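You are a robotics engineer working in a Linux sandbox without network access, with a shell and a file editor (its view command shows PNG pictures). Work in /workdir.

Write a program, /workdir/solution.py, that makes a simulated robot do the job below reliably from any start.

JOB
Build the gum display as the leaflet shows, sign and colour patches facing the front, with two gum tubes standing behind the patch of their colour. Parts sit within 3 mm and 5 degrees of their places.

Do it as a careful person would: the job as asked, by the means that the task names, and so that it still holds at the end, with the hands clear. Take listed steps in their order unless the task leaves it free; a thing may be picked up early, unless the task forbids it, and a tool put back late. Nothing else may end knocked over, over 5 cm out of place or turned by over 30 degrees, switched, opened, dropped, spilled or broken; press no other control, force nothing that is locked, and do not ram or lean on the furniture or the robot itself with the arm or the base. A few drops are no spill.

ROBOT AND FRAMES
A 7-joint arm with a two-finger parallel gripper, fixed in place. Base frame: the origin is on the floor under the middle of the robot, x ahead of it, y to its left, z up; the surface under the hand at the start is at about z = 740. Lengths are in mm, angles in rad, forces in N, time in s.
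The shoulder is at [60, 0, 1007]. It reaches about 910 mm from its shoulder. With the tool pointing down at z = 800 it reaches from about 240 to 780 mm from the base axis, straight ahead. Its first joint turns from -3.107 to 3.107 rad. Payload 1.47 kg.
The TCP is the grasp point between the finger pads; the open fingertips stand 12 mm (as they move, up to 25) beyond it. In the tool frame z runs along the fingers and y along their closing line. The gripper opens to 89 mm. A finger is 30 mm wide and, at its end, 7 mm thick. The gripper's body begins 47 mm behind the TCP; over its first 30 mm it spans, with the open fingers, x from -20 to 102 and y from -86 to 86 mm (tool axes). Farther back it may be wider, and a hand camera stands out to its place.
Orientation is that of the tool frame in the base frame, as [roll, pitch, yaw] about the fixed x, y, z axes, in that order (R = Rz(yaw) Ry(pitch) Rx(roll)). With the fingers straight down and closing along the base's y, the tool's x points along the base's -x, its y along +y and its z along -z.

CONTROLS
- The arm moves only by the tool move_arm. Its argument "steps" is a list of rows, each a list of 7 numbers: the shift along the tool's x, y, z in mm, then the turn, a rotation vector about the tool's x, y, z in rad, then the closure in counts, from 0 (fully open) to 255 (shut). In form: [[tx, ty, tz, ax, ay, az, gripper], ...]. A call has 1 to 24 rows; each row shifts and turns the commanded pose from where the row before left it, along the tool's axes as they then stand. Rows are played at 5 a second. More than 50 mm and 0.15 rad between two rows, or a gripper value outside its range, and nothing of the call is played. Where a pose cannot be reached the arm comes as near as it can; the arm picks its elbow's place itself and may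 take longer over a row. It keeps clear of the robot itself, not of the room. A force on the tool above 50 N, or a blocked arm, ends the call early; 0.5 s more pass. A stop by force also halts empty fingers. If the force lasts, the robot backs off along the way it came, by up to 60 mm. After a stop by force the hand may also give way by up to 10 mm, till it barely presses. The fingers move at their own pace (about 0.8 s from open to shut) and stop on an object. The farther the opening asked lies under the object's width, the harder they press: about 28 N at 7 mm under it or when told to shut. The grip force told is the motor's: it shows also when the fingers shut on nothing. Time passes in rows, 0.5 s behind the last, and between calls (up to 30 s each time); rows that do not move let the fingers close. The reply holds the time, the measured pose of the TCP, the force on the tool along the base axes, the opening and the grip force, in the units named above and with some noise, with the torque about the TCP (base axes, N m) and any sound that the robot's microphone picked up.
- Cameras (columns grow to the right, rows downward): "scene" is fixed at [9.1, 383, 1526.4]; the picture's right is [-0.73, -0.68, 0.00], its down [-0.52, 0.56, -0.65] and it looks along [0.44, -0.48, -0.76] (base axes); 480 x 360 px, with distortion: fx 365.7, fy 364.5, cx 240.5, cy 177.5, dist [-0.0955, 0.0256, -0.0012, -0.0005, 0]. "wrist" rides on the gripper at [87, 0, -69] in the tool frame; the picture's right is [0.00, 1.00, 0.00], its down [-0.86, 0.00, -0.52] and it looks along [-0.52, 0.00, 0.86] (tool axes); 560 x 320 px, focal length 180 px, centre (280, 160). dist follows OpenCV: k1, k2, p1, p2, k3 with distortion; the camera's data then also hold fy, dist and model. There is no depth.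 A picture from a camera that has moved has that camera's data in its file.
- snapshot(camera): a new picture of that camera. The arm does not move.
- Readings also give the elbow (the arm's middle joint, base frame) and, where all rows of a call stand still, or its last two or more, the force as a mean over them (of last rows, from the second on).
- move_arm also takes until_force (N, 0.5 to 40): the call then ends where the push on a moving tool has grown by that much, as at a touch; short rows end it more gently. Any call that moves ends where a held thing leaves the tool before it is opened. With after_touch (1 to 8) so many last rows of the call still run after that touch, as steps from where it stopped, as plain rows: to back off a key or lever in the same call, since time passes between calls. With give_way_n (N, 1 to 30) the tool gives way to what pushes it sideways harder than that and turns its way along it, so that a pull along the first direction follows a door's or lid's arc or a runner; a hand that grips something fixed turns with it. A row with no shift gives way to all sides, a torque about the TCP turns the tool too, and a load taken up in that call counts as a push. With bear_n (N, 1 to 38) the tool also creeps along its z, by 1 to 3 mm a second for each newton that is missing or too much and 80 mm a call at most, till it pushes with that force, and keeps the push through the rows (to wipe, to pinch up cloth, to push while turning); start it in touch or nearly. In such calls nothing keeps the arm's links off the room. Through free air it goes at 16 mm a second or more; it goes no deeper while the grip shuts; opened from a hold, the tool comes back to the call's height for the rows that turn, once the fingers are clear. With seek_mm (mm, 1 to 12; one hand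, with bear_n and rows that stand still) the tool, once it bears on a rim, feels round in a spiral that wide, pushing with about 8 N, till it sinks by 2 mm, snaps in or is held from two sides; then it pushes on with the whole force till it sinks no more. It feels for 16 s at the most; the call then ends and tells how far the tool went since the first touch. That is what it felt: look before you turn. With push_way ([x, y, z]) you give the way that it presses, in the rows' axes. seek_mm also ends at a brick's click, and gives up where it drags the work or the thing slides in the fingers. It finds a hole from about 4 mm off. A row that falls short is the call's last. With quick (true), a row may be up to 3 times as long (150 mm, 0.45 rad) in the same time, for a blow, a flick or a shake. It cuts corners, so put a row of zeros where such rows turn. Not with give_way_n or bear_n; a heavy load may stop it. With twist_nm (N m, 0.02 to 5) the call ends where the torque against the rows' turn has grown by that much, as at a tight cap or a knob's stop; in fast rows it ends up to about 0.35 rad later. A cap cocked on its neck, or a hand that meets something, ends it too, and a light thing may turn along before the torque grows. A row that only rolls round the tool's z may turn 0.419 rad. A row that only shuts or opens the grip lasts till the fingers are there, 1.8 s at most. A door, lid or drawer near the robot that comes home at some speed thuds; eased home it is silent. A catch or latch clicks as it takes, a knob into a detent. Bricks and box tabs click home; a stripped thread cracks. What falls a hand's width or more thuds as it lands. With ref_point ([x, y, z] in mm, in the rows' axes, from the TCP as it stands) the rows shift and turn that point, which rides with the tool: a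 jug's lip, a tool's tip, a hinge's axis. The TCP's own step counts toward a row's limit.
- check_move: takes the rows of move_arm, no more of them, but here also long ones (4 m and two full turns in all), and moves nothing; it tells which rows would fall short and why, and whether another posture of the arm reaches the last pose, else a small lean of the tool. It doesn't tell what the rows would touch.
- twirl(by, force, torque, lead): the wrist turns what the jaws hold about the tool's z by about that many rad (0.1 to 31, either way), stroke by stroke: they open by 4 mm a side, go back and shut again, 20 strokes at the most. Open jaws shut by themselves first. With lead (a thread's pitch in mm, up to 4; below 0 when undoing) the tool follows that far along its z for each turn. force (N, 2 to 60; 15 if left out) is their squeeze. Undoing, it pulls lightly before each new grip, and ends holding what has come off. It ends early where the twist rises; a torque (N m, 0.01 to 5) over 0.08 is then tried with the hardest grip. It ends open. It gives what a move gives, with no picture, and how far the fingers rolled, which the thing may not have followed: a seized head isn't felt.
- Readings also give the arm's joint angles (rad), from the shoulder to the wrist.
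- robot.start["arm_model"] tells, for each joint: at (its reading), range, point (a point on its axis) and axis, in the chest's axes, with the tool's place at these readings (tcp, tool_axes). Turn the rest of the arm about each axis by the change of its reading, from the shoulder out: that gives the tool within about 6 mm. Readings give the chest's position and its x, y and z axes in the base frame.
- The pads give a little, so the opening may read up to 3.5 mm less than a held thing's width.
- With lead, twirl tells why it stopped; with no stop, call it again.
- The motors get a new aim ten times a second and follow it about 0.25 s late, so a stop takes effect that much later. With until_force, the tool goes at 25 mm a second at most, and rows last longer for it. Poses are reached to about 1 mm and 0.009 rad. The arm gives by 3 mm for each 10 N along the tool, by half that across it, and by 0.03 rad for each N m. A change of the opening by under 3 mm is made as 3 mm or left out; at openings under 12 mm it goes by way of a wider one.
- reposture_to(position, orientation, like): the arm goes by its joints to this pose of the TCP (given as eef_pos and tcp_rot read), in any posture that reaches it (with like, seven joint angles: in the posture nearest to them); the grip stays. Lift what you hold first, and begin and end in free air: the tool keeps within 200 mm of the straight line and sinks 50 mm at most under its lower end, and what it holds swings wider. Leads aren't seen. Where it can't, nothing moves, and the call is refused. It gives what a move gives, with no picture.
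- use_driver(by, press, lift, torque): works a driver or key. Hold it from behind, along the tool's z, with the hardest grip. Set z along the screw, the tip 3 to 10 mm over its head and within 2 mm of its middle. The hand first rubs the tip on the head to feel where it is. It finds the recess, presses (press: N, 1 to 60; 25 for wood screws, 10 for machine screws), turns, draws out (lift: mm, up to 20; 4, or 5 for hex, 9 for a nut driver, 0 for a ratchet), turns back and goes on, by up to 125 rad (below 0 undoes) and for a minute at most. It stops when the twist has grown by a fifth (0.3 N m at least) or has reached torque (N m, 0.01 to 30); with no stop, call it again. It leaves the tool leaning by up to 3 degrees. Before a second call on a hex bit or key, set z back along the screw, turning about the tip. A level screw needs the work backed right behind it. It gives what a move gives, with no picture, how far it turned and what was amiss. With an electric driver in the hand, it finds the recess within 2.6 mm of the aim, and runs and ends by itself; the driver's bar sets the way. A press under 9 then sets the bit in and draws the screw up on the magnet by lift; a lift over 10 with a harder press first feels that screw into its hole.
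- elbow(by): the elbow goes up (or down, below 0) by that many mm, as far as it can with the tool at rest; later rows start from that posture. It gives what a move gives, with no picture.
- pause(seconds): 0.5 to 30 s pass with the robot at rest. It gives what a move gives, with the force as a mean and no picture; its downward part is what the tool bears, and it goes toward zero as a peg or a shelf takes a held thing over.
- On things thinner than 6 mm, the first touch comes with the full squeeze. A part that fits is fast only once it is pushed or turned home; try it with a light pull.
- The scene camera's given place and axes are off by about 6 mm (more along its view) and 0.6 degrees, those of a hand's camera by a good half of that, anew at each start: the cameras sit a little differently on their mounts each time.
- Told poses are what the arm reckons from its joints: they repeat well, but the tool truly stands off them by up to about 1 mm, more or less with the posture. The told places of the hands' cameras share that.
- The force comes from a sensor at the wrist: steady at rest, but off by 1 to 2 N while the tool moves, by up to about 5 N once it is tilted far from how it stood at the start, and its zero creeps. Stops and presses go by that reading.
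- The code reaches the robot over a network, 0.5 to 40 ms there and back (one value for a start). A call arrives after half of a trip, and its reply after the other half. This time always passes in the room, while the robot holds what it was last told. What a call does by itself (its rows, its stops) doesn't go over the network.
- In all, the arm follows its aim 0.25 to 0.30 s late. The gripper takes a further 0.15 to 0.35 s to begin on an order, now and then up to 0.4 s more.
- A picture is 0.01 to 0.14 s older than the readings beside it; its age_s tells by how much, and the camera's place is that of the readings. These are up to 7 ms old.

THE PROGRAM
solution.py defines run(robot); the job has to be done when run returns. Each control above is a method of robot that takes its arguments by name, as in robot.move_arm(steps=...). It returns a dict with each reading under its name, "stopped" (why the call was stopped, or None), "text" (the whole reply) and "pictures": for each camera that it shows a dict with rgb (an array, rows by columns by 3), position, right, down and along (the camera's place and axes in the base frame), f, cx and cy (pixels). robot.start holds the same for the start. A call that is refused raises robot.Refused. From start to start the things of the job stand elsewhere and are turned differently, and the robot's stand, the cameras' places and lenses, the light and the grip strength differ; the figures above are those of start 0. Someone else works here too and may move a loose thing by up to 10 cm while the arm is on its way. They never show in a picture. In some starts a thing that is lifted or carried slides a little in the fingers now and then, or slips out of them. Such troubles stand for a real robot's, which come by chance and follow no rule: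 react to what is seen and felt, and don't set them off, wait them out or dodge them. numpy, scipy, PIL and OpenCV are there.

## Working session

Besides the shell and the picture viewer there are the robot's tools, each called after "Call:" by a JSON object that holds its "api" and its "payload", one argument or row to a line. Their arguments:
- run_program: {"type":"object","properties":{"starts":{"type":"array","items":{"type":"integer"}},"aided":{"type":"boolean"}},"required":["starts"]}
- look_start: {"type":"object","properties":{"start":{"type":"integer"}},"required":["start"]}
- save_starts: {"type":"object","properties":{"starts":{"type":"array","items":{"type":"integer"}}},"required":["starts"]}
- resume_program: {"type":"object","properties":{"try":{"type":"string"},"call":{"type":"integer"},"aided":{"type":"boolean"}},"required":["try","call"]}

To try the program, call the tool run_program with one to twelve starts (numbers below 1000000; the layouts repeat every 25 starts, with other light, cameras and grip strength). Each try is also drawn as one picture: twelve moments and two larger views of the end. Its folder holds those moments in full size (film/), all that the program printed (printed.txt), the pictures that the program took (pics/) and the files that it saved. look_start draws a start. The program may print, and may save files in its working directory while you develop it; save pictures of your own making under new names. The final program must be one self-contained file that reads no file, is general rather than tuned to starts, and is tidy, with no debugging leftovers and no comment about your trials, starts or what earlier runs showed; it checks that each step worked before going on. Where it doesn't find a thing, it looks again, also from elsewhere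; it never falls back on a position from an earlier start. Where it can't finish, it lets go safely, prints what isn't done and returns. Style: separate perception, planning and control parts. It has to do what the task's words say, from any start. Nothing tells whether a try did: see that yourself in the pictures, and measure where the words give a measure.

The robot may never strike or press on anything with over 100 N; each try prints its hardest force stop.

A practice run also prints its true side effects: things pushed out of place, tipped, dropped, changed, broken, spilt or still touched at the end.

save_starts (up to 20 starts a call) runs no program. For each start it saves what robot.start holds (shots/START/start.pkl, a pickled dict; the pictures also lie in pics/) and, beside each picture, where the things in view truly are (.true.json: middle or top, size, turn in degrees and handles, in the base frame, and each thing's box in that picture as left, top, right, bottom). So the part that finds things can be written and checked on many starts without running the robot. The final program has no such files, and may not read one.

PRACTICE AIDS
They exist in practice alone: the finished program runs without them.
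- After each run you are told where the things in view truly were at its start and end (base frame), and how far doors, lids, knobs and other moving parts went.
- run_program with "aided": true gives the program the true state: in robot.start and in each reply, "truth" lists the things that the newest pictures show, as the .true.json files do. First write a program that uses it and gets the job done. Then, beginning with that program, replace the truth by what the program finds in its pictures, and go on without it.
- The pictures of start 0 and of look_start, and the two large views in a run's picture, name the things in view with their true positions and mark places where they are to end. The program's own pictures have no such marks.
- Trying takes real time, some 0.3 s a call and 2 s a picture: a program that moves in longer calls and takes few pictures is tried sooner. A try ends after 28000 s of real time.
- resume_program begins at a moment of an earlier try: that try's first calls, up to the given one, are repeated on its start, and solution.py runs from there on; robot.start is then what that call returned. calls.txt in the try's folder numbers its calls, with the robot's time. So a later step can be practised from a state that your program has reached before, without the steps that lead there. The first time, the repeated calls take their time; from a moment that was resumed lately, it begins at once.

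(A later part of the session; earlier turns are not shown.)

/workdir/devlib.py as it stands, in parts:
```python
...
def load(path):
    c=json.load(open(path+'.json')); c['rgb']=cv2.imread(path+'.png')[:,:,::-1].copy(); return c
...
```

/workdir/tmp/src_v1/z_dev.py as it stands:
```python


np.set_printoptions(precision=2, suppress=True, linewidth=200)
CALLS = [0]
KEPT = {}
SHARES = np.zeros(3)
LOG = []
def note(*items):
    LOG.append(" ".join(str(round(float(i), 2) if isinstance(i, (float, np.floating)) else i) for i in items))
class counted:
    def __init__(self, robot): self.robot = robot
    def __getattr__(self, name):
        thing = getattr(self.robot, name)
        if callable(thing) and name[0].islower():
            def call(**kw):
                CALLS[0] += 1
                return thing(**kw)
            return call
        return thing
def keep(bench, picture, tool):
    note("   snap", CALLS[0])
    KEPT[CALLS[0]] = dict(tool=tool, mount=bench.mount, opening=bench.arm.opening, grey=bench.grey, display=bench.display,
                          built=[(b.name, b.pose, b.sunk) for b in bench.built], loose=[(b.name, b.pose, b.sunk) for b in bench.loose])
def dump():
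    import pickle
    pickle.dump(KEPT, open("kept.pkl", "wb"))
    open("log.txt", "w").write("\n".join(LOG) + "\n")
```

```bash
cd /workdir && cat src/e_arm.py src/z_dev.py build.sh rs.py kv.py dv.py sub.py
```

```text
# ======================================================================================
# Control
# ======================================================================================

SHUT = 255


def closure_for(opening):
    return float(np.interp(opening, (0, 11.9, 22.7, 36.7, 54, 72.1, FULL_OPENING), (SHUT, 220, 190, 150, 100, 50, 0)))


def nearest_on(path, tool):
    """The pose on the path that the tool has got to; the tool's own if it has left the path."""
    poses = [nudged(before, share * offset(before, after))
             for before, after in zip(path, path[1:]) for share in np.linspace(0, 1, 11)]
    misses = [np.linalg.norm(offset(tool, other) * np.repeat([1, 100], 3)) for other in poses]
    return poses[np.argmin(misses)] if min(misses) < 2.5 else tool


class Arm:
    """Moves the tool along paths of poses and keeps track of what it was told."""

    def __init__(self, robot):
        self.robot = robot
        self.reading = robot.start
        self.aim = self.tool
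        self.closure = closure_for(self.opening)
        self.grip_width = 0.0  # of what the fingers hold

    @property
    def tool(self):
        return pose(self.reading["eef_pos"], Rotation.from_euler("xyz", self.reading["tcp_rot"]).as_matrix())

    @property
    def opening(self):
        return self.reading["gripper_width"]

    def rows(self, path):
        """Rows for the path, rounded as the robot takes them, and the poses that they lead through."""
        rows, poses = [], [self.aim]
        for target in path:
            twist = offset(poses[-1], target)
            twist = np.r_[twist[:3].round(1), twist[3:].round(3)]
            rows.append([*map(float, twist), self.closure])
            poses.append(nudged(poses[-1], twist))
        return rows, poses

    def play(self, path, **options):
        """Follows the path; False if it was stopped on the way."""
        for first in range(0, len(path), 24):
            rows, poses = self.rows(path[first:first + 24])
            self.reading = self.robot.move_arm(steps=rows, **options)
            stopped = self.reading["stopped"]
            log_reading(self)  #DEV
            self.aim = nearest_on(poses, self.tool) if stopped else poses[-1]
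            if self.opening < 0.5 * self.grip_width:
                self.grip_width = 0.0
                raise Dropped("it slipped out of the fingers")
            if stopped:
                return False
        return True

    def reaches(self, *poses):
        """Whether the tool can go to these poses, one after another."""
        path = []
        for before, after in zip((self.aim,) + poses, poses):
            path += between(before, after, (1 / 3, 2 / 3, 1))
        text = self.robot.check_move(steps=self.rows(path)[0])["text"]
        if "every row is in reach" not in text: note("check:", text[:300])  #DEV
        return "every row is in reach" in text

    def path(self, poses, stride):
        return [stop for before, after in zip((self.aim,) + poses, poses) for stop in way(before, after, stride)]

    def move(self, *poses, stride=42.0):
        """Goes through free air by way of the poses and comes to rest at the last."""
        if not self.play(self.path(poses, stride) + [poses[-1]] * 2):
            self.rest(4)
            raise Setback("the arm was stopped on its way")
        error = offset(self.tool, poses[-1])
        if np.linalg.norm(error[:3]) > 1.3 or np.abs(error[3:]).max() > 0.009:
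            note("move error", error * [1, 1, 1, 1e3, 1e3, 1e3])  #DEV
            self.aim = self.tool
            self.play(self.path(poses[-1:], stride) + [poses[-1]] * 2)

    def feel(self, *poses, stride=2.0, force=4.0):
        """Goes slowly by way of the poses till the tool touches something; False if it did."""
        return self.play(self.path(poses, stride), until_force=force)

    def shift(self, shift, stride=2.0, force=4.0):
        """Feels its way straight along the shift."""
        return self.feel(shifted(self.aim, shift), stride=stride, force=force)

    def seek(self):
        """Pushes down on what the tool rests on and feels round for a way in."""
        self.play([self.aim] * 2, bear_n=8, seek_mm=4, push_way=[*map(float, -self.aim[2, :3])])
        self.aim = self.tool

    def rest(self, rows=2):
        self.play([self.aim] * rows)

    def open_to(self, opening):
        self.closure, self.grip_width = closure_for(opening), 0.0
        self.rest(3)

    def grip(self, width):
        """Shuts the fingers; False if they did not stop on something of that width."""
        self.closure = SHUT
        self.rest(3)
        note("   closed", self.opening, self.reading["finger_force"], self.reading["force"])  #DEV
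        if abs(self.opening - width) > 0.15 * width + 1:
            return False
        self.grip_width = width
        return True

    def line_up(self, goal, points):
        """Brings points that ride with the tool as near to their level place as the motors' steps allow."""
        best, least = None, np.inf
        for _ in range(4):
            tool = self.tool
            misses = (carry(goal, points) - carry(tool, points))[:, :2]
            worst = np.linalg.norm(misses, axis=1).max()
            if worst < least:
                best, least = self.aim, worst
            if least < 0.5:
                return
            spin = turn(Z * 0.7 * wrapped(tool_yaw(goal) - tool_yaw(tool)))
            self.play([pose(self.aim[:3, 3] + [*0.7 * misses.mean(axis=0), 0], spin @ self.aim[:3, :3])] * 3)
        note("   line up", least)  #DEV
        self.play([best] * 3)


np.set_printoptions(precision=2, suppress=True, linewidth=200)
CALLS = [0]
KEPT = {}
SHARES = np.zeros(3)
LOG = []
TRUTH = [None]
def note(*items):
    LOG.append(" ".join(str(round(float(i), 2) if isinstance(i, (float, np.floating)) else i) for i in items))
class counted:
    def __init__(self, robot): self.robot = robot
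    def __getattr__(self, name):
        thing = getattr(self.robot, name)
        if callable(thing) and name[0].islower():
            def call(**kw):
                CALLS[0] += 1
                reply = thing(**kw)
                if name == "snapshot": TRUTH[0] = reply.get("truth")
                return reply
            return call
        return thing
def log_reading(arm):
    r = arm.reading
    if any(w in r["text"].lower() for w in ("heard", "thud", "sound", "click")): note("SOUND", CALLS[0], r["text"][-300:].replace("\n", " | "))
    if r["stopped"]:
        why = r["stopped"].replace("the force on the tool changed by as much as was asked", "touch").split("; the commanded")[0]
        note("   stopped:", CALLS[0], why[:160], arm.tool[:3, 3], r["force"], arm.opening)
def keep(bench):
    note("   snap", CALLS[0])
    KEPT[CALLS[0]] = dict(tool=bench.arm.tool, mount=bench.mount, opening=bench.arm.opening, grey=bench.grey, display=bench.display, truth=TRUTH[0],
                          built=[(b.name, b.pose, b.sunk) for b in bench.built], loose=[(b.name, b.pose, b.sunk) for b in bench.loose])
def dump():
    import pickle
    pickle.dump(KEPT, open("kept.pkl", "wb"))
    open("log.txt", "w").write("\n".join(LOG) + "\n")
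#!/bin/bash
# dev build: full.py (with notes) -> solution.py ; "./build.sh final" strips the notes
cd /workdir; cat src/[a-f]_*.py > tmp/body.py
if [ "$1" = final ]; then grep -v '#DEV' tmp/body.py > solution.py; else cat tmp/body.py src/z_dev.py > full.py; cp full.py solution.py; fi
import sys,re,glob
for r in sys.argv[1:]:
    L=open(r+'/log.txt').read().split('\n'); print('##',r, open(r+'/printed.txt').read().strip().replace('\n',' | ')[:600])
    out=[]
    num=lambda l:[float(x) for x in re.findall(r'-?\d+\.?\d*(?:e-?\d+)?',l)]
    for l in L:
        s=l.strip()
        if s.startswith('====='): out.append('\n '+s[6:s.index('[')].replace(' gum tube','').replace('lane ','').replace('side ','').strip()+'@'+s.split()[-1])
        elif not out: continue
        elif s.startswith('slide') and num(s)[0]>.35: out.append('SLID%.2f'%num(s)[0])
        elif s.startswith('gap'): out.append('g%.1f'%num(s)[0])
        elif s.startswith('SEEK'): q=num(s); out.append('SEEK%.1f(%.1f,%.1f)'%(q[0],q[4],q[5]))
        elif s.startswith('placed'): q=num(s); out.append('p(%.1f,%.1f)%.2f'%(q[0],q[1],q[6]))
        elif s.startswith('display') and (num(s)[4]<.7 or max(map(abs,num(s)[:2]))>2): q=num(s); out.append('D(%.1f,%.1f,%.0f)%.2f'%(q[0],q[1],q[3],q[4]))
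        elif s.startswith(('REGRIP','PRESS','SET RIGHT','touched','DROPPED','gone','SOUND')): out.append(s[:70])
    print(' '.join(out).replace('\n ',' |'))
from dv import *
def kept(run):
    return pickle.load(open(run+'/kept.pkl','rb'))
def state(run,n,K=None):
    K=K or kept(run); k=K[n]
    files=sorted(glob.glob(run+'/pics/*_wrist.png'),key=lambda f:int(f.split('/')[-1].split('_')[0]))[1:]
    pic=loadpic(files[sorted(K).index(n)][:-4])
    v=View(pic,k['tool']@k['mount'],hand(k['tool'],k['opening']),k['grey'])
    sh=lambda n: BASE if n=='base' else SHAPES[n]
    built=[Body(a,sh(a),k['display']@p,s) for a,p,s in k['built']] if k['display'] is not None else []
    loose=[Body(a,sh(a),p,s) for a,p,s in k['loose']]
    return v,built,loose,k
import json,glob,pickle,time
from full import *
np.set_printoptions(precision=2,suppress=True,linewidth=170)
def loadpic(path):
    c=json.load(open(path+'.json')); c['rgb']=cv2.imread(path+'.png')[:,:,::-1].copy(); return c
def draw(view,bodies,scenery=[],s=2,reach=1.5,flip=True):
    im=cv2.resize(np.uint8(255*(view.rgb[:,:,::-1]/255)**.8),None,fx=s,fy=s,interpolation=cv2.INTER_CUBIC)
    for t in trace_all([view],bodies,scenery,reach):
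        m,ok=t.peaks(reach)
        for p,a,o,c in zip(t.places,m,ok,t.crowded):
            col=(255,0,255) if c else (0,255,0) if o and abs(a)<.7 else (0,255,255) if o else (255,255,0)
            cv2.circle(im,tuple(np.int32(((p+.5)*s-.5)*16)),12,col,-1,cv2.LINE_AA,4)
    return im[::-1,::-1].copy() if flip else im
def grid(ims,cols,out='tmp/a.png'):
    ims=list(ims)
    while len(ims)%cols: ims.append(ims[0]*0)
    cv2.imwrite(out,np.vstack([np.hstack(ims[i:i+cols]) for i in range(0,len(ims),cols)]))
def load_survey(d):
    L,display,mount,S=pickle.load(open(d+'/survey.pkl','rb'))
    V=[View(dict(rgb=rgb,f=f,cx=280,cy=160),pl,hand(t,88.8)) for rgb,f,pl,t in L]
    ring=carry(display,[(x,y,-20) for x in (-95,-85,110,120) for y in range(-100,101,10)])
    g=np.median(np.vstack([pixels(v.rgb,p[i]) for v in V[:6] for p,i in [v.project(ring)] if i.any()]),axis=0)
    for v in V: v.grey=g
    return V,display,mount,g
def sub(path,pairs):
    s=open(path).read()
    for a,b in pairs:
        assert s.count(a)==1,(path,a,s.count(a))
        s=s.replace(a,b)
    open(path,'w').write(s)
def between(path,start,end,new):
    s=open(path).read()
    assert s.count(start)==1,(start,s.count(start))
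    i=s.index(start); j=s.index(end,i+1) if end else len(s)
    open(path,'w').write(s[:i]+new+s[j:])
```

```bash
cd /workdir && sed -n 1,270p src/f_job.py
```

```text
# ======================================================================================
# The job
# ======================================================================================

MAT_LEVEL = 747.0
KIT = [step.name for step in sorted(building_steps() + stocking_steps(FLAVOURS),
                                    key=lambda step: -SHAPES[step.name].bounds[1][2])]
HALF_TURN = upright((0, 0, 0), np.pi)


class Bench:
    """What is known of the bench, and the looking by which it is kept up to date."""

    def __init__(self, robot, arm):
        self.robot, self.arm = robot, arm
        self.mount = inverse(arm.tool) @ told_place(robot.start["pictures"]["wrist"])
        self.grey = None
        self.display = None
        self.built = [Body("base", BASE, pose(), -5)]  # in the display's frame
        self.loose, self.racks = [], []
        self.held = None  # the part in the fingers, in the tool's frame

    @property
    def mat(self):
        return self.display[2, 3] - BASE_HEIGHT

    def assembly(self):
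        return [] if self.display is None else moved(self.built, pose(), self.display)

    def things(self, but=None):
        return [body for body in self.assembly() + self.loose if body is not but]

    def obstacles(self, but=None):
        return self.things(but) + self.racks

    def snap(self):
        picture = self.robot.snapshot(camera="wrist")["pictures"]["wrist"]
        keep(self)  #DEV
        tool = self.arm.tool
        return View(picture, tool @ self.mount, hand(tool, self.arm.opening), self.grey)

    def way_to(self, start, end, held):
        load = [hand(pose(), FULL_OPENING)] + [held] * bool(held)
        return route(start, end, load, self.things(), MAT_LEVEL + 85)

    def travel(self, end):
        self.arm.move(*self.way_to(self.arm.aim, end, self.held))

    def look(self, target, distance, stances):
        """A view of the target from the first stance (yaw and lean) that the arm can take, or None."""
        for yaw, lean in stances:
            camera = tool_turn(yaw, lean) @ self.mount[:3, :3]
            tool = pose(target - distance * camera[:, 2], camera) @ inverse(self.mount)
            if hand_room(tool, self.arm.opening, self.obstacles()) > 12:
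                if self.arm.reaches(*self.way_to(self.arm.aim, tool, self.held)):
                    self.travel(tool)
                    return self.snap()
        return None

    def look_down(self, target, distance):
        yaw = np.arctan2(target[1], target[0]) if self.display is None else heading(self.display)
        return self.look(target, distance, [(yaw + np.pi + spin, lean) for spin in (0, 1.2, -1.2) for lean in (0.4, 0.15)])

    def spot_base(self, target):
        """The rough pose of the base, but for a half turn, if it lies near the target."""
        view = self.look_down(target, 410)
        guesses = Chart([view], target, 300, cell=3).candidates(BASE, target[2], 3) if view else []
        fits = [locate([view], self.built[0].at(guess), [], 12, 4) for guess in guesses]
        note("base", [(round(float(f.support), 2), f.count) for f in fits])  #DEV
        return max(fits, key=lambda result: result.count, default=None)

    def find_display(self):
        """Looks where the scene camera sees a likely base, then all over the bench."""
        level = MAT_LEVEL + BASE_HEIGHT
        picture = self.robot.snapshot(camera="scene")["pictures"]["scene"]
        chart = Chart([View(picture, told_place(picture))], 350 * X, 600, cell=5)
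        targets = [guess[:3, 3] for guess in chart.candidates(BASE, level, 1)]
        targets += [turn(Z * angle) @ (520, 0, level) for angle in (0, 0.6, -0.6, 1.2, -1.2, 1.8, -1.8)]
        for target in targets:
            best = self.spot_base(target)
            if best and best.support > 0.6 and best.count > 80 and self.measure_display(best.pose):
                return
        raise Trouble("the display's base was not found")

    def find_display_again(self):
        """Looks for the display from above when it is not where it was."""
        former, best = self.display, self.spot_base(self.display[:3, 3])
        view = self.snap()
        for guess in [former] + ([best.pose, best.pose @ pose(21 * X) @ HALF_TURN] if best else []):
            self.display = upright((*guess[:2, 3], former[2, 3]), heading(guess))
            if abs(wrapped(heading(guess) - heading(former))) < 1.5 and self.track(view, np.zeros(3)):
                return
        self.display = former
        raise Trouble("the display was not found again")

    def measure_display(self, rough):
        """Looks at the base from all sides, which also tells how the camera sits on the hand."""
        sightings, views = [], []
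        for yaw, lean in ((np.pi, 0.4), (np.pi / 2, 0.4), (np.pi / 2, 0), (np.pi, 0), (-np.pi / 2, 0), (-np.pi / 2, 0.4)):
            view = self.look(carry(rough, 10 * X), 275 - 70 * lean, [(heading(rough) + yaw, lean)])
            if not view:
                continue
            if not sightings:
                turns = [locate([view], self.built[0].at(guess), [], 9, 4) for guess in (rough, rough @ pose(21 * X) @ HALF_TURN)]
                note("turns", [(round(float(f.support), 2), f.count) for f in turns])  #DEV
                rough = max(turns, key=lambda result: result.count).pose
            near = locate([view], self.built[0].at(rough), [], 9, 4).pose
            seen = fit([view], [self.built[0].at(near)], [], near, np.repeat([10, 0.03], 3))
            if seen.support > 0.6:
                sightings.append((view.hand.pose, seen))
                views.append(view)
        if len(sightings) < 4:
            return False
        self.grey = mat_colour(views, rough)
        self.mount, self.display = calibrate(sightings, self.mount, rough)
        note("display", self.display[:3, 3], np.degrees(heading(self.display)), "grey", self.grey)  #DEV
        return True

    def survey(self, spots, distance):
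        """Looks down at the spots and adds the parts of the kit that aren't known yet."""
        views = [view for spot in spots if (view := self.look_down(spot, distance))]
        middle = np.mean(spots, axis=0)
        chart = Chart(views, middle, np.abs(spots - middle).max() + 140)
        for name in self.missing() if views else ():
            part = chart.find(name, self.mat, self.things())
            if part:
                if part.shape.period < 4 and part.pose[:3, 0] @ self.display[:3, 0] < 0:
                    part.pose = part.pose @ HALF_TURN
                note("found", name, offset(self.display, part.pose) * [1, 1, 1, 57.3, 57.3, 57.3])  #DEV
                self.loose.append(part)
                self.racks += [rack_under(part)] * (part.sunk > 2)

    def missing(self):
        names = list(KIT)
        for body in self.built[1:] + self.loose:
            names.remove(body.name)
        return names

    def survey_bench(self, stagger=0.0):
        """Surveys the bench in lines across the display; a stagger puts them between the first ones."""
        columns = np.arange(-270 - 90 * stagger, 361 + 90 * stagger - 90, 180)
        lines = [[(x + 65 * stagger, y, 30) for y in columns[::(-1) ** row]] for row, x in enumerate((20, -110, -240))]
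        self.survey(carry(self.display, np.vstack(lines)), 265 - 35 * stagger)

    def find(self, name, point):
        """The loose part of that name nearest to the point; looks again if none is known."""
        for stagger in (1, 0, None):
            parts = [body for body in self.loose if body.name == name]
            if parts:
                return min(parts, key=lambda body: np.linalg.norm(body.position - point))
            if stagger is not None:
                self.survey_bench(stagger)
        raise Trouble(f"no {name} was found")

    def look_at_front(self, frame, point, distance):
        stances = [(heading(frame) + spin, lean) for lean in (0, -0.25) for spin in (0.7, -0.7, 0, 1.0, -1.0)]
        return self.look(carry(frame, point), distance, stances)

    def read_front(self, part, height, read):
        """Looks at the part's faces in turn till one can be read, and takes that one as its front."""
        for distance in (210, 210, 260, 260):
            view = self.look_at_front(part.pose, height * Z, distance)
            if view and (reading := read(view, part, self.things(part))):
                return reading
            part.pose = part.pose @ HALF_TURN
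        raise Trouble(f"the front of the {part.name} could not be made out")

    def search_round(self, point):
        self.survey(np.array([*point[:2], self.mat + 50]) + extruded(circle(75, 4), 2, 0), 250)

    def sight(self, view, body):
        """The fit of an upright body that should stand where it was last seen."""
        span = np.abs(body.shape.bounds[1][:2]).max()
        spread = (1.5, 1.5, 0.1, 0.002, 0.002, min(1.5 / span, 0.03) if body.shape.period else 1e-4)
        result = fit([view], [body], self.things(body), body.pose, spread, reaches=(4, 2.5, 1.5))
        note("   see", body.name, offset(body.pose, result.pose) * [1, 1, 1, 1e3, 1e3, 1e3], result.support, result.count, result.expected, SHARES)  #DEV
        return result

    def confirm(self, part):
        """Checks that the part and its free-standing neighbours are where they were; finds them again if not."""
        view = self.snap()
        seen = self.sight(view, part)
        gone = [part] * (seen.support < 0.55)
        for body in nearby(self.loose, part.position, 190):
            if body is not part and body.sunk < 2:
                result = self.sight(view, body)
                gone += [body] * (result.expected > 25 and result.support < 0.3)
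        part.pose = seen.pose
        for body in gone:
            note("gone", body.name, body.position)  #DEV
            self.loose.remove(body)
            self.search_round(body.position)
        return not gone

    def track(self, view, point, extra=()):
        """Sets the display's pose by this view, most exactly at the given point of it; False if it isn't seen."""
        bodies = self.assembly()
        scenery = [*self.loose, *extra, *moved([self.held] * bool(self.held), pose(), view.hand.pose)]
        shifts, yaws = np.linspace(-10, 10, 17), np.linspace(-0.04, 0.04, 9)
        starts = self.display, search([view], bodies, scenery, self.display, {0: shifts, 1: shifts, 5: yaws}, 20)
        spread = (4, 4, 2, 0.005, 0.005, 0.015)
        result = max((fit([view], bodies, scenery, self.display, spread, start, (3, 2, 1.2)) for start in starts),
                     key=lambda result: result.count)
        seen, known = carry(result.pose, point), carry(self.display, point)
        seen += (seen - view.eye) * (known - seen)[2] / (seen - view.eye)[2]
        note("   display", (seen - known) @ self.display[:3, :3], wrapped(heading(result.pose) - heading(self.display)) * 1e3, result.support, result.count)  #DEV
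        if result.support > 0.5:
            self.display = upright(seen, heading(result.pose)) @ pose(-point)
        return result.support > 0.5

    def sight_held(self, view, held, slack):
        """A part that was gripped on level ground as this view shows it, in the tool's frame."""
        tool = view.hand.pose
        body = held.at(tool @ held.pose)
        frame = upright(body.position, tool_yaw(tool))
        length = np.abs(body.shape.hull.corners @ (frame[:3, 0] @ body.pose[:3, :3])).max()
        start = search([view], [body], self.things(), frame, {0: np.linspace(-slack, slack, 21)}, 2 * slack + 2)
        result = fit([view], [body], self.things(), frame, (slack, 1, 0.1, 0.004, 0.06 / length, 0.006),
                     start if slack > 2 else None, reaches=(4, 2.5, 1.5, 1.2)[slack > 2:])
        note("   held", offset(frame, result.pose) * [1, 1, 1, 1e3, 1e3, 1e3], result.support, result.count)  #DEV
        return moved([body], frame, inverse(tool) @ result.pose)[0]

    def sight_placed(self, view, step):
        """Whether a part that was let go shows at its goal, and how far beside it."""
        self.track(view, step.mouth, [step.body.at(self.display @ step.goal)])
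        body = step.body.at(self.display @ step.goal)
        spread = (*np.maximum(step.play, 0.5), 0.5, 0.005, 0.005, 0.005 * bool(step.shape.period) + 1e-4)
        result = fit([view], [body], self.things(), body.pose, spread, reaches=(4, 2.5, 1.5))
        note("   placed", offset(body.pose, result.pose) * [1, 1, 1, 1e3, 1e3, 1e3], result.support, result.count, SHARES)  #DEV
        return result.support > 0.5, offset(body.pose, result.pose)[:2] * step.free


class Job:
    """Takes the leaflet's steps in their order."""

    def __init__(self, robot):
        self.arm = Arm(robot)
        self.bench = Bench(robot, self.arm)
        self.colours = None
        self.grasp = None       # the latest one, with the part where it was taken from
        self.grip_view = None   # of the held part as it was gripped

    def run(self):
        self.bench.find_display()
        self.bench.survey_bench()
        for step in building_steps():
            self.take_step(step)
        for step in stocking_steps(self.colours):
            self.take_step(step)

    def take_step(self, step):
        note("=====", step.name, np.array(step.place), "call", CALLS[0])  #DEV
        bench = self.bench
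        for _ in range(8):
            try:
                if not bench.held:
                    part = bench.find(step.name, carry(bench.display, step.place))
                    if step.name == "low wall":
                        self.colours = bench.read_front(part, PATCH_HEIGHT, read_patches)
                    if step.name == "header sign":
                        bench.read_front(part, 45, shows_print)
                    self.pick(part, step)
                self.check(step, self.insert(step))
                bench.built.append(step.body)
                return
            except Dropped as setback:
                print(f"{step.name}: {setback}")
                self.recover()
```

```bash
cd /workdir && sed -n 270,510p src/f_job.py
```

```text
                self.recover()
            except Setback as setback:
                print(f"{step.name}: {setback}; trying again")
        raise Trouble(f"the {step.name} could not be put in place")

    def recover(self):
        self.bench.held = None
        note("DROPPED at", self.arm.tool[:3, 3], "from", self.grasp.part.position)  #DEV
        spot = self.arm.tool[:3, 3]
        self.arm.open_to(FULL_OPENING)
        self.arm.shift(30 * Z, 10)
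        self.bench.snap()
        self.bench.search_round(spot)

    def plan(self, part, goal, entry, rolls=(0.0,)):
        """The best grasp with which the arm reaches the part and its goal, or None."""
        bench = self.bench
        for grasp in roomy_grasps(part, goal, bench.obstacles(part), bench.mount, rolls)[:25]:
            seat, held = goal @ grasp.hold, part.at(inverse(grasp.hold))
            carrying = bench.way_to(grasp.tool, shifted(seat, Z * (entry + 30)), held)
            if self.arm.reaches(shifted(grasp.tool, 55 * Z), grasp.tool, *carrying, seat):
                note("grasp", grasp.hold[:3, 3], np.degrees([tool_yaw(grasp.hold), np.arccos(-grasp.hold[2, 2])]), grasp.rooms)  #DEV
                return grasp
        return None

    def let_go(self, opening):
        """Opens the fingers and takes the hand up."""
        self.arm.open_to(opening)
        self.bench.held = None
        self.arm.shift(Z * (self.grasp.depth + 2), 5, force=10)
        self.arm.move(shifted(self.arm.aim, Z * (50 - self.grasp.depth)))

    def give_up_grasp(self, reason):
        self.let_go(self.grasp.opening)
        self.bench.search_round(self.grasp.part.position)
        raise Setback(reason)

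    def close_on(self, part, grasp):
        """Takes a last look at the part, goes down to it and grips it."""
        arm, bench = self.arm, self.bench
        arm.closure = closure_for(grasp.opening)
        bench.travel(shifted(grasp.tool, 55 * Z))
        part.pose = grasp.part.pose
        if not bench.confirm(part):
            raise Setback("things have been moved")
        bench.loose.remove(part)
        self.grasp = grasp = replace(grasp, part=part)
        arm.feel(shifted(grasp.tool, 44 * Z), grasp.tool, stride=4, force=6)
        arm.rest()
        note("   at grasp", offset(grasp.tool, arm.tool) * [1, 1, 1, 1e3, 1e3, 1e3])  #DEV
        if arm.tool[2, 3] > grasp.tool[2, 3] + 4:
            self.give_up_grasp("the fingers met something on their way down")
        if not arm.grip(grasp.width):
            self.give_up_grasp("the fingers did not close on it")
        bench.held = part.at(inverse(grasp.hold))

    def set_aside(self, part):
        """Takes a part out of a tight spot by a slanted grip, and sets it down where the hand has room."""
        arm, bench = self.arm, self.bench
        stage = bench.display @ STAGE
        grasp = part.name == "step block" and self.plan(part, stage, 85, rolls=(0.2, -0.2, 0.3, -0.3, 0.4, -0.4))
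        if not grasp:
            raise Trouble(f"the hand has no room to take the {part.name}")
        self.close_on(part, grasp)
        arm.shift(12 * Z, 4, force=15)
        if self.bring(stage, 14):
            arm.shift(-18 * Z)
        note("   staged", arm.tool[2, 3] - (stage @ grasp.hold)[2, 3])  #DEV
        self.let_go(grasp.opening)
        seen = locate([bench.snap()], part.at(stage), bench.things(), 10)
        note("   staged at", offset(stage, seen.pose), seen.support)  #DEV
        bench.loose.append(part.at(seen.pose))

    def pick(self, part, step):
        arm, bench = self.arm, self.bench
        grasp = self.plan(part, bench.display @ step.goal @ pose(Y * step.sidestep), step.entry)
        if not grasp:
            self.set_aside(part)
            raise Setback("it had to be set aside first")
        self.close_on(part, grasp)
        self.sight_grip(part.pose, part.sunk + 2)
        if not arm.shift(Z * (part.sunk + 10), 4, force=15):
            arm.feel(self.grasp.tool)
            self.give_up_grasp("it did not come free")

    def sight_grip(self, ground, sunk, slack=1.0):
        """Sees how the fingers hold a part that stands at about the given pose."""
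        slip = offset(ground @ self.grasp.hold, self.arm.tool) * (1, 0, 1, 0, 1, 0)
        note("   A")  #DEV
        self.grip_view = self.bench.snap()
        held = self.grasp.part.at(inverse(nudged(self.grasp.hold, slip)), sunk)
        self.bench.held = self.bench.sight_held(self.grip_view, held, slack)

    def bring(self, goal, height):
        """Carries the held part to a height over its goal; False if it touched something on its way down."""
        tool = shifted(goal @ inverse(self.bench.held.pose), height * Z)
        self.bench.travel(shifted(tool, 22 * Z))
        clear = self.arm.feel(tool, stride=4)
        self.arm.rest()
        return clear

    def regrip(self):
        """Stands the held part on level ground, where it settles between loosened fingers, and grips it anew."""
        arm, bench, grasp = self.arm, self.bench, self.grasp
        ground = resting_place(grasp, bench.things())
        note("REGRIP")  #DEV
        if self.bring(ground, 14) and arm.shift(-18 * Z):
            raise Trouble(f"the {grasp.part.name} found no ground to stand on")
        note("   touched", arm.tool[2, 3] - (ground @ grasp.hold)[2, 3])  #DEV
        if grasp.part.name == "sign post":
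            self.sight_grip(ground, -1, 3)
        for _ in range(3 * (grasp.part.name != "sign post")):
            arm.open_to(grasp.width + 5)
            arm.feel(ground @ grasp.hold)
            if not arm.grip(grasp.width):
                raise Dropped("it left the fingers as it was gripped anew")
            self.sight_grip(ground, -1, 10)
            ground = arm.tool @ bench.held.pose
            if np.linalg.norm(offset(ground @ grasp.hold, arm.tool)[:3]) < 2:
                break
        arm.shift(10 * Z, 4, force=15)

    def insert(self, step):
        """Puts the held part in its place and lets go; gives how far short of the place the hand stopped."""
        arm, bench = self.arm, self.bench
        for attempt in range(5):
            clear = self.bring(bench.display @ step.goal, step.entry + 8)
            view, hover = bench.snap(), arm.aim
            if not bench.track(view, step.mouth):
                bench.find_display_again()
                continue
            steady = clear and not has_slid(self.grip_view, view, bench.held)
            if steady or attempt > 1 or step.free.all():
                held = bench.sight_held(view, replace(bench.held, sunk=-1), 0.2) if steady else bench.held
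                gap = self.lower(held, bench.display @ step.goal, step)
                if gap < step.shortfall:
                    self.let_go(self.grasp.width + 2 * self.grasp.gap)
                    return gap
                arm.shift(Z * (hover[2, 3] - arm.aim[2, 3]), 3, force=15)
            self.regrip()
        raise Trouble(f"the {step.name} does not go in")

    def lower(self, held, goal, step):
        """Lowers the held part to its goal, seeking the way in where it is caught; gives the height left."""
        arm, seat = self.arm, goal @ inverse(held.pose)
        above = shifted(seat, Z * (step.entry + 4))
        if arm.feel(above):
            arm.rest()
            arm.line_up(above, carry(held.pose, 0.9 * np.array(held.shape.bounds) * (1, 1, 0)))
            bottom = shifted(arm.aim, Z * (seat[2, 3] - arm.tool[2, 3]))
            aside = goal[:3, 1] * step.sidestep
            stops = [28 * Z, 20 * Z + aside, 2 * Z + aside, Z] if step.sidestep else []
            arm.feel(*(shifted(bottom, stop) for stop in stops + [-6 * Z]), force=8)
        before, gap = np.inf, arm.tool[2, 3] - seat[2, 3]
        note("   gap", gap, arm.reading["force"], offset(seat, arm.tool) * [1, 1, 1, 1e3, 1e3, 1e3])  #DEV
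        while step.shortfall < gap < before - 1.5 and not step.free.all():
            arm.seek()
            before, gap = gap, arm.tool[2, 3] - seat[2, 3]
            note("   SEEK gap", gap, arm.reading["force"], offset(seat, arm.tool) * [1, 1, 1, 1e3, 1e3, 1e3])  #DEV
            if np.linalg.norm((arm.tool - seat)[:2, 3]) > 4.5:
                break
        miss = (arm.tool - seat)[:3, 3] @ goal[:3, :2] * step.free
        if gap < step.shortfall and np.linalg.norm(miss) > 1.5:
            self.shift_seated(-goal[:3, :2] @ miss)
        return gap

    def shift_seated(self, shift):
        """Moves a held part that is down in its place a little to the side."""
        note("   SHIFT", shift)  #DEV
        lifted = shifted(self.arm.aim, 3 * Z)
        self.arm.feel(lifted, shifted(lifted, shift), stride=1.5, force=15)
        self.arm.shift(-6 * Z, 1, force=8)

    def check(self, step, gap):
        """Makes sure that a part that was let go sits in its place, by sight and, in doubt, by touch."""
        bench = self.bench
        for _ in range(3):
            view = step.name == "header sign" and bench.look_at_front(bench.display, step.mouth, 260)
            seen, miss = bench.sight_placed(view or bench.snap(), step)
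            if (gap > 2.5 or not seen) and not self.press_home(step):
                raise Trouble(f"the {step.name} does not sit in its place")
            if not seen or np.linalg.norm(miss) < 2.2 or not self.set_right(step, miss):
                return
            gap = 0

    def press_home(self, step):
        """Presses on the part's top with shut fingers; False if the top isn't where it belongs."""
        arm, bench = self.arm, self.bench
        body = step.body.at(bench.display @ step.goal)
        above = shifted(body.pose @ self.grasp.hold, Z * (self.grasp.depth + 20))
        arm.closure = SHUT
        bench.travel(above)
        touched = not arm.shift(-28 * Z, force=8)
        room = clearance(hand(arm.tool, 0), [body])
        note("   PRESS", touched, room)  #DEV
        arm.move(shifted(above, 20 * Z))
        return touched and abs(room) < 4

    def set_right(self, step, miss):
        """Moves a part that stands beside its place by that miss; False if the hand has no room for it."""
        arm, bench, grasp = self.arm, self.bench, self.grasp
        seat = bench.display @ step.goal @ grasp.hold
        tool, opening = shifted(seat, bench.display[:3, :2] @ miss), grasp.width + 2 * grasp.gap
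        note("   SET RIGHT", miss, hand_room(tool, opening, bench.things()))  #DEV
        if hand_room(tool, opening, bench.things()) < 0.5:
            return False
        arm.closure = closure_for(opening)
        bench.travel(shifted(tool, Z * (grasp.depth + 10)))
        if arm.feel(tool) and arm.grip(grasp.width):
            self.shift_seated((seat - tool)[:3, 3])
        self.let_go(opening)
        return True

    def stand_down(self):
        """Puts back what the fingers still hold and takes the hand clear."""
        if self.bench.held:
            part = self.grasp.part
            self.bring(part.pose, RACK_DEPTH + 8)
            self.lower(self.bench.held, part.pose, Step(part.name, (0, 0, 0), RACK_DEPTH))
            self.let_go(self.grasp.opening)
        self.arm.shift(100 * Z, 20, force=10)


def run(robot):
    robot = counted(robot)  #DEV
    job = Job(robot)
    try:
        job.run()
    except Trouble as trouble:
        print("Not finished:", trouble)
    finally:  #DEV
        dump()  #DEV
    job.stand_down()
    dump()  #DEV
```

```bash
cd /workdir && ls runs | tail -30; cat runs/024_start6/log.txt | cut -c1-420 | head -60; head -60 runs/024_start6/calls.txt | cut -c1-200
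```

```text
012_start0
012_start16
012_start19
012_start4
013_start0
014_start0
014_start19
015_start0
015_start19
016_start0
017_start19
017_start2
017_start3
017_start5
018_start3
019_start3
020_start5
021_start5
022_start19
022_start3
023_start1
023_start16
023_start19
023_start4
024_start10
024_start16
024_start23
024_start4
024_start6
024_start9
check: would fall short: row 2, 3 (row 2: the arm would meet the robot's body; short by 101.0 mm and 0.995 rad; another posture of the arm reaches the last pose)
check: would fall short: row 2, 3 (row 2: joint 7 at its end (1 is at the shoulder); short by 126.0 mm and 1.065 rad; another posture of the arm reaches the last pose)
check: would fall short: row 1, 2, 3 (row 1: the arm would meet the robot's body; short by 9.0 mm and 0.105 rad; another posture of the arm reaches the last pose)
check: would fall short: row 1, 2, 3 (row 1: the arm would meet the robot's body; short by 3.0 mm and 0.035 rad; another posture of the arm reaches the last pose)
check: would fall short: row 2, 3 (row 2: the arm would meet the robot's body; short by 36.0 mm and 0.244 rad; another posture of the arm reaches the last pose)
check: would fall short: row 2, 3 (row 2: joint 7 at its end (1 is at the shoulder); short by 53.0 mm and 0.367 rad; another posture of the arm reaches the last pose)
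base []
check: would fall short: row 2, 3 (row 2: the arm would meet the robot's body; short by 45.0 mm and 0.908 rad; another posture of the arm reaches the last pose)
check: would fall short: row 2, 3 (row 2: the arm would meet the robot's body; short by 73.0 mm and 0.977 rad; another posture of the arm reaches the last pose)
check: would fall short: row 1, 2, 3 (row 1: the arm would meet the robot's body; short by 7.0 mm and 0.192 rad; another posture of the arm reaches the last pose)
check: would fall short: row 1, 2, 3 (row 1: the arm would meet the robot's body; short by 7.0 mm and 0.157 rad; another posture of the arm reaches the last pose)
check: would fall short: row 2, 3 (row 2: the arm would meet the robot's body; short by 17.0 mm and 0.227 rad; another posture of the arm reaches the last pose)
check: would fall short: row 2, 3 (row 2: joint 7 at its end (1 is at the shoulder); short by 31.0 mm and 0.314 rad; another posture of the arm reaches the last pose)
base []
check: would fall short: row 2, 3 (row 2: the arm would meet the robot's body; short by 75.0 mm and 0.908 rad; another posture of the arm reaches the last pose)
check: would fall short: row 2, 3 (row 2: the arm would meet the robot's body; short by 98.0 mm and 0.995 rad; another posture of the arm reaches the last pose)
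check: would fall short: row 1, 2, 3 (row 1: the arm would meet the robot's body; short by 3.0 mm and 0.052 rad; another posture of the arm reaches the last pose)
check: would fall short: row 2, 3 (row 2: the arm would meet the robot's body; short by 126.0 mm and 1.623 rad; another posture of the arm reaches the last pose)
check: would fall short: row 2, 3 (row 2: the arm would meet the robot's body; short by 14.0 mm and 0.122 rad; another posture of the arm reaches the last pose)
check: would fall short: row 2, 3 (row 2: the arm would meet the robot's body; short by 30.0 mm and 0.262 rad; another posture of the arm reaches the last pose)
base []
check: would fall short: row 2, 3 (row 2: the arm would meet the robot's body; short by 88.0 mm and 0.768 rad; another posture of the arm reaches the last pose)
check: would fall short: row 2, 3 (row 2: the arm would meet the robot's body; short by 116.0 mm and 0.838 rad; another posture of the arm reaches the last pose)
check: would fall short: row 1, 2, 3 (row 1: the arm would meet the robot's body; short by 14.0 mm and 0.192 rad; another posture of the arm reaches the last pose)
check: would fall short: row 1, 2, 3 (row 1: the arm would meet the robot's body; short by 13.0 mm and 0.175 rad; another posture of the arm reaches the last pose)
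check: would fall short: row 2, 3 (row 2: the arm would meet the robot's body; short by 40.0 mm and 0.192 rad; another posture of the arm reaches the last pose)
check: would fall short: row 2, 3 (row 2: the arm would meet the robot's body; short by 64.0 mm and 0.244 rad; another posture of the arm reaches the last pose)
base []
check: would fall short: row 2, 3 (row 2: joint 1, 7 at its end (1 is at the shoulder); short by 98.0 mm and 0.82 rad; another posture of the arm reaches the last pose)
check: would fall short: row 2, 3 (row 2: joint 1, 7 at its end (1 is at the shoulder); short by 122.0 mm and 0.908 rad; another posture of the arm reaches the last pose)
check: would fall short: row 2, 3 (row 2: joint 1, 7 at its end (1 is at the shoulder); short by 148.0 mm and 1.571 rad; another posture of the arm reaches the last pose)
check: would fall short: row 2, 3 (row 2: joint 1, 7 at its end (1 is at the shoulder); short by 165.0 mm and 1.518 rad; another posture of the arm reaches the last pose)
check: would fall short: row 2, 3 (row 2: joint 1, 7 at its end (1 is at the shoulder); short by 20.0 mm and 0.122 rad; another posture of the arm reaches the last pose)
check: would fall short: row 2, 3 (row 2: joint 1, 7 at its end (1 is at the shoulder); short by 30.0 mm and 0.192 rad; another posture of the arm reaches the last pose)
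base []
check: would fall short: row 2, 3 (row 2: the arm would meet the robot's body; short by 142.0 mm and 0.541 rad; another posture of the arm reaches the last pose)
check: would fall short: row 2, 3 (row 2: the arm would meet the robot's body; short by 176.0 mm and 0.593 rad; another posture of the arm reaches the last pose)
check: would fall short: row 1, 2, 3 (row 1: the arm would meet the robot's body; short by 15.0 mm and 0.087 rad; another posture of the arm reaches the last pose)
check: would fall short: row 1, 2, 3 (row 1: the arm would meet the robot's body; short by 17.0 mm and 0.105 rad; another posture of the arm reaches the last pose)
check: would fall short: row 2, 3 (row 2: the arm would meet the robot's body; short by 64.0 mm and 0.105 rad; another posture of the arm reaches the last pose)
check: would fall short: row 2, 3 (row 2: the arm would meet the robot's body; short by 93.0 mm and 0.122 rad; another posture of the arm reaches the last pose)
base []
check: would fall short: row 2, 3 (row 2: joint 1, 7 at its end (1 is at the shoulder); short by 131.0 mm and 0.908 rad; another posture of the arm reaches the last pose)
check: would fall short: row 2, 3 (row 2: joint 1, 7 at its end (1 is at the shoulder); short by 151.0 mm and 0.96 rad; another posture of the arm reaches the last pose)
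check: would fall short: row 2, 3 (row 2: joint 1, 7 at its end (1 is at the shoulder); short by 192.0 mm and 1.658 rad; another posture of the arm reaches the last pose)
check: would fall short: row 2, 3 (row 2: joint 1, 7 at its end (1 is at the shoulder); short by 203.0 mm and 1.623 rad; another posture of the arm reaches the last pose)
check: would fall short: row 2, 3 (row 2: joint 1, 7 at its end (1 is at the shoulder); short by 47.0 mm and 0.262 rad; another posture of the arm reaches the last pose)
check: would fall short: row 2, 3 (row 2: joint 1, 7 at its end (1 is at the shoulder); short by 52.0 mm and 0.279 rad; another posture of the arm reaches the last pose)
base []
check: would fall short: row 2, 3 (row 2: the arm would meet the robot's body; short by 171.0 mm and 0.349 rad; another posture of the arm reaches the last pose)
check: would fall short: row 2, 3 (row 2: the arm would meet the robot's body; short by 209.0 mm and 0.367 rad; another posture of the arm reaches the last pose)
check: would fall short: row 2, 3 (row 2: the arm would meet the robot's body; short by 177.0 mm and 0.663 rad; another posture of the arm reaches the last pose)
check: would fall short: row 2, 3 (row 2: the arm would meet the robot's body; short by 228.0 mm and 0.855 rad; another posture of the arm reaches the last pose)
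check: would fall short: row 2, 3 (row 2: the arm would meet the robot's body; short by 79.0 mm and 0.052 rad; another posture of the arm reaches the last pose)
check: would fall short: row 2, 3 (row 2: the arm would meet the robot's body; short by 106.0 mm and 0.017 rad; another posture of the arm reaches the last pose)
base []
1 0.0 s snapshot
2 0.4 s check_move
3 0.4 s check_move
4 0.4 s check_move
5 0.4 s check_move
6 0.4 s check_move
7 0.4 s check_move
8 0.4 s check_move
9 0.4 s check_move
10 0.4 s check_move
11 0.4 s check_move
12 0.4 s check_move
13 0.4 s check_move
14 0.4 s check_move
15 0.4 s check_move
16 0.4 s check_move
17 0.4 s check_move
18 0.4 s check_move
19 0.4 s check_move
20 0.4 s check_move
21 0.4 s check_move
22 0.4 s check_move
23 0.4 s check_move
24 0.4 s check_move
25 0.4 s check_move
26 0.5 s check_move
27 0.5 s check_move
28 0.5 s check_move
29 0.5 s check_move
30 0.5 s check_move
31 0.5 s check_move
32 0.5 s check_move
33 0.5 s check_move
34 0.5 s check_move
35 0.5 s check_move
36 0.5 s check_move
37 0.5 s check_move
38 0.5 s check_move
39 0.5 s check_move
40 0.5 s check_move
41 0.5 s check_move
42 0.5 s check_move
43 0.5 s check_move
44 0.5 s check_move
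45 0.5 s check_move
46 0.5 s check_move
47 0.5 s check_move
48 0.5 s check_move
49 0.5 s check_move
50 5.1 s move_arm
```

```bash
cd /workdir && ls shots | head -40; python - <<'E'
import pickle,glob,json
import numpy as np
np.set_printoptions(precision=2,suppress=True,linewidth=200)
for n in sorted(int(d.split('/')[-1]) for d in glob.glob('shots/*')):
    s=pickle.load(open(f'shots/{n}/start.pkl','rb'))
    t=json.load(open(glob.glob(f'shots/{n}/pics/*scene.true.json')[0]))
    things=t if isinstance(t,list) else t.get('things',t)
    b=[x for x in things if 'base' in str(x.get('name',''))]
    ks=[k for k in s if 'joint' in k]
    print(n,np.array(s['eef_pos']),np.array(s['tcp_rot']),np.array(s[ks[0]]), [ (x.get('centre') or x.get('middle'), x.get('yaw') or x.get('turn')) for x in b][:1])
print(s.keys()); print(s['arm_model'])
E
```

```text
0
1
10
11
12
13
14
15
16
17
18
19
2
20
21
22
23
24
3
4
5
6
7
8
9
0 [ 280.2 -286.7 1069.2] [-3.14  0.    3.14] [-0.9  -0.4  -0.01  2.14 -0.01  1.4   2.23] []
1 [ 407.4  190.9 1080.9] [-3.14  0.   -3.14] [ 1.15 -0.33 -0.54  2.   -0.17  1.44 -2.48] []
2 [ 461.3  265.1 1079.6] [ 3.14  0.   -3.14] [ 0.54  0.01  0.04  1.71  0.    1.43 -2.56] []
3 [ 454.7  -88.2 1063.2] [-3.14  0.    3.14] [-1.71 -0.77  1.04  1.98  0.64  1.61  2.35] []
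4 [ 458.1  -67.6 1065.9] [-3.14  0.   -3.14] [-1.66 -0.77  1.04  1.98  0.64  1.61  2.4 ] []
5 [ 333.4  409.6 1047.7] [ 3.14 -0.    3.14] [ 0.96  0.04  0.02  1.76  0.    1.34 -2.16] []
6 [ 367.8   -7.4 1083.7] [ 3.14  0.   -3.14] [ 1.31 -1.01 -0.74  2.17 -0.62  1.79 -2.44] []
7 [ 472.8   15.8 1077.2] [ 3.14  0.   -3.14] [ 1.48 -0.66 -1.05  1.93 -0.56  1.58 -2.61] []
8 [ 402.9  145.8 1006.3] [3.14 0.   3.14] [ 1.25 -0.49 -0.72  2.27 -0.33  1.27 -2.44] []
9 [ 451.1 -103.8 1039.9] [-3.14  0.   -3.14] [-1.73 -0.77  1.07  2.05  0.65  1.54  2.3 ] []
10 [ 402.8   32.2 1061.3] [ 3.14 -0.    3.14] [ 1.38 -0.87 -0.84  2.16 -0.61  1.63 -2.43] []
11 [ 144.9 -354.4 1077.2] [-3.14  0.    3.14] [-1.34 -0.39  0.    2.11  0.    1.42  1.8 ] []
12 [ 455.9  -81.  1069.1] [-3.14  0.   -3.14] [-1.7  -0.77  1.03  1.97  0.64  1.62  2.36] []
13 [ 271.3  263.  1002.2] [-3.14  0.   -3.14] [ 0.89 -0.47  0.    2.39  0.    1.23 -2.25] []
14 [ 378.6  100.6 1075.6] [ 3.14  0.   -3.14] [ 1.2  -0.66 -0.63  2.17 -0.37  1.53 -2.45] []
15 [ 407.2 -220.4 1057.8] [-3.14  0.   -3.14] [-0.72 -0.23  0.14  2.02  0.03  1.35  2.55] []
16 [ 212.4 -320.8 1028.5] [3.14 0.   3.14] [-1.1  -0.42 -0.03  2.27 -0.01  1.29  2.02] []
17 [ 455.6  -83.6 1003.8] [-3.14  0.    3.14] [-1.73 -0.88  1.12  2.13  0.77  1.52  2.28] []
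18 [475.  108.3 991.6] [-3.14  0.    3.14] [ 1.68 -0.56 -1.2   2.1  -0.54  1.3  -2.44] []
19 [ 455.   -88.7 1042.4] [ 3.14  0.   -3.14] [-1.7  -0.78  1.06  2.04  0.66  1.55  2.33] []
20 [ 213.9  398.4 1097.5] [-3.14 -0.   -3.14] [ 1.16 -0.17  0.04  1.85  0.01  1.46 -1.95] []
21 [ 449.3  288.6 1043.2] [-3.14  0.    3.14] [ 0.59  0.02  0.04  1.8   0.    1.32 -2.5 ] []
22 [ 434.9  163.2 1005.8] [-3.14  0.    3.14] [ 1.27 -0.33 -0.77  2.16 -0.24  1.23 -2.53] []
23 [ 166.4  360.7 1042.3] [3.14 0.   3.14] [ 1.3  -0.35 -0.01  2.18 -0.01  1.31 -1.85] []
24 [ 279.3  236.7 1019.6] [-3.14  0.   -3.14] [ 0.81 -0.53  0.02  2.38  0.01  1.29 -2.33] []
dict_keys(['stopped', 'text', 'time', 'eef_pos', 'tcp_rot', 'force', 'torque', 'gripper_width', 'finger_force', 'joint angles', 'elbow', 'chest position', 'chest axes', 'pictures', 'arm_model'])
{'at': [0.80529, -0.53407, 0.01518, 2.38325, 0.00628, 1.29207, -2.3267], 'range': [[-3.05433, 3.05433], [-2.02458, 2.05949], [-3.05433, 3.05433], [-0.05236, 3.15905], [-3.05433, 3.05433], [-1.65806, 3.10669], [-3.05433, 3.05433]], 'point': [[60.0, 0.0, 0.0], [60.0, 0.0, 0.0], [-43.3, -107.5, 252.2], [-12.6, -74.4, 278.9], [227.1, 181.4, 259.3], [227.1, 181.4, 259.3], [279.3, 236.7, 162.3]], 'axis': [[0.0, 0.0, 1.0], [-0.721, 0.6929, 0.0], [-0.3527, -0.367, 0.8607], [-0.73, 0.6834, -0.0078], [0.6586, 0.7005, -0.2749], [-0.7289, 0.6846, -0.0017], [0.0014, -0.001, -1.0]], 'slides': [False, False, False, False, False, False, False], 'tcp': [279.5, 236.6, 12.5], 'tool_axes': [[-1.0, -0.0018, -0.0014], [-0.0018, 1.0, -0.001], [0.0014, -0.001, -1.0]]}
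```

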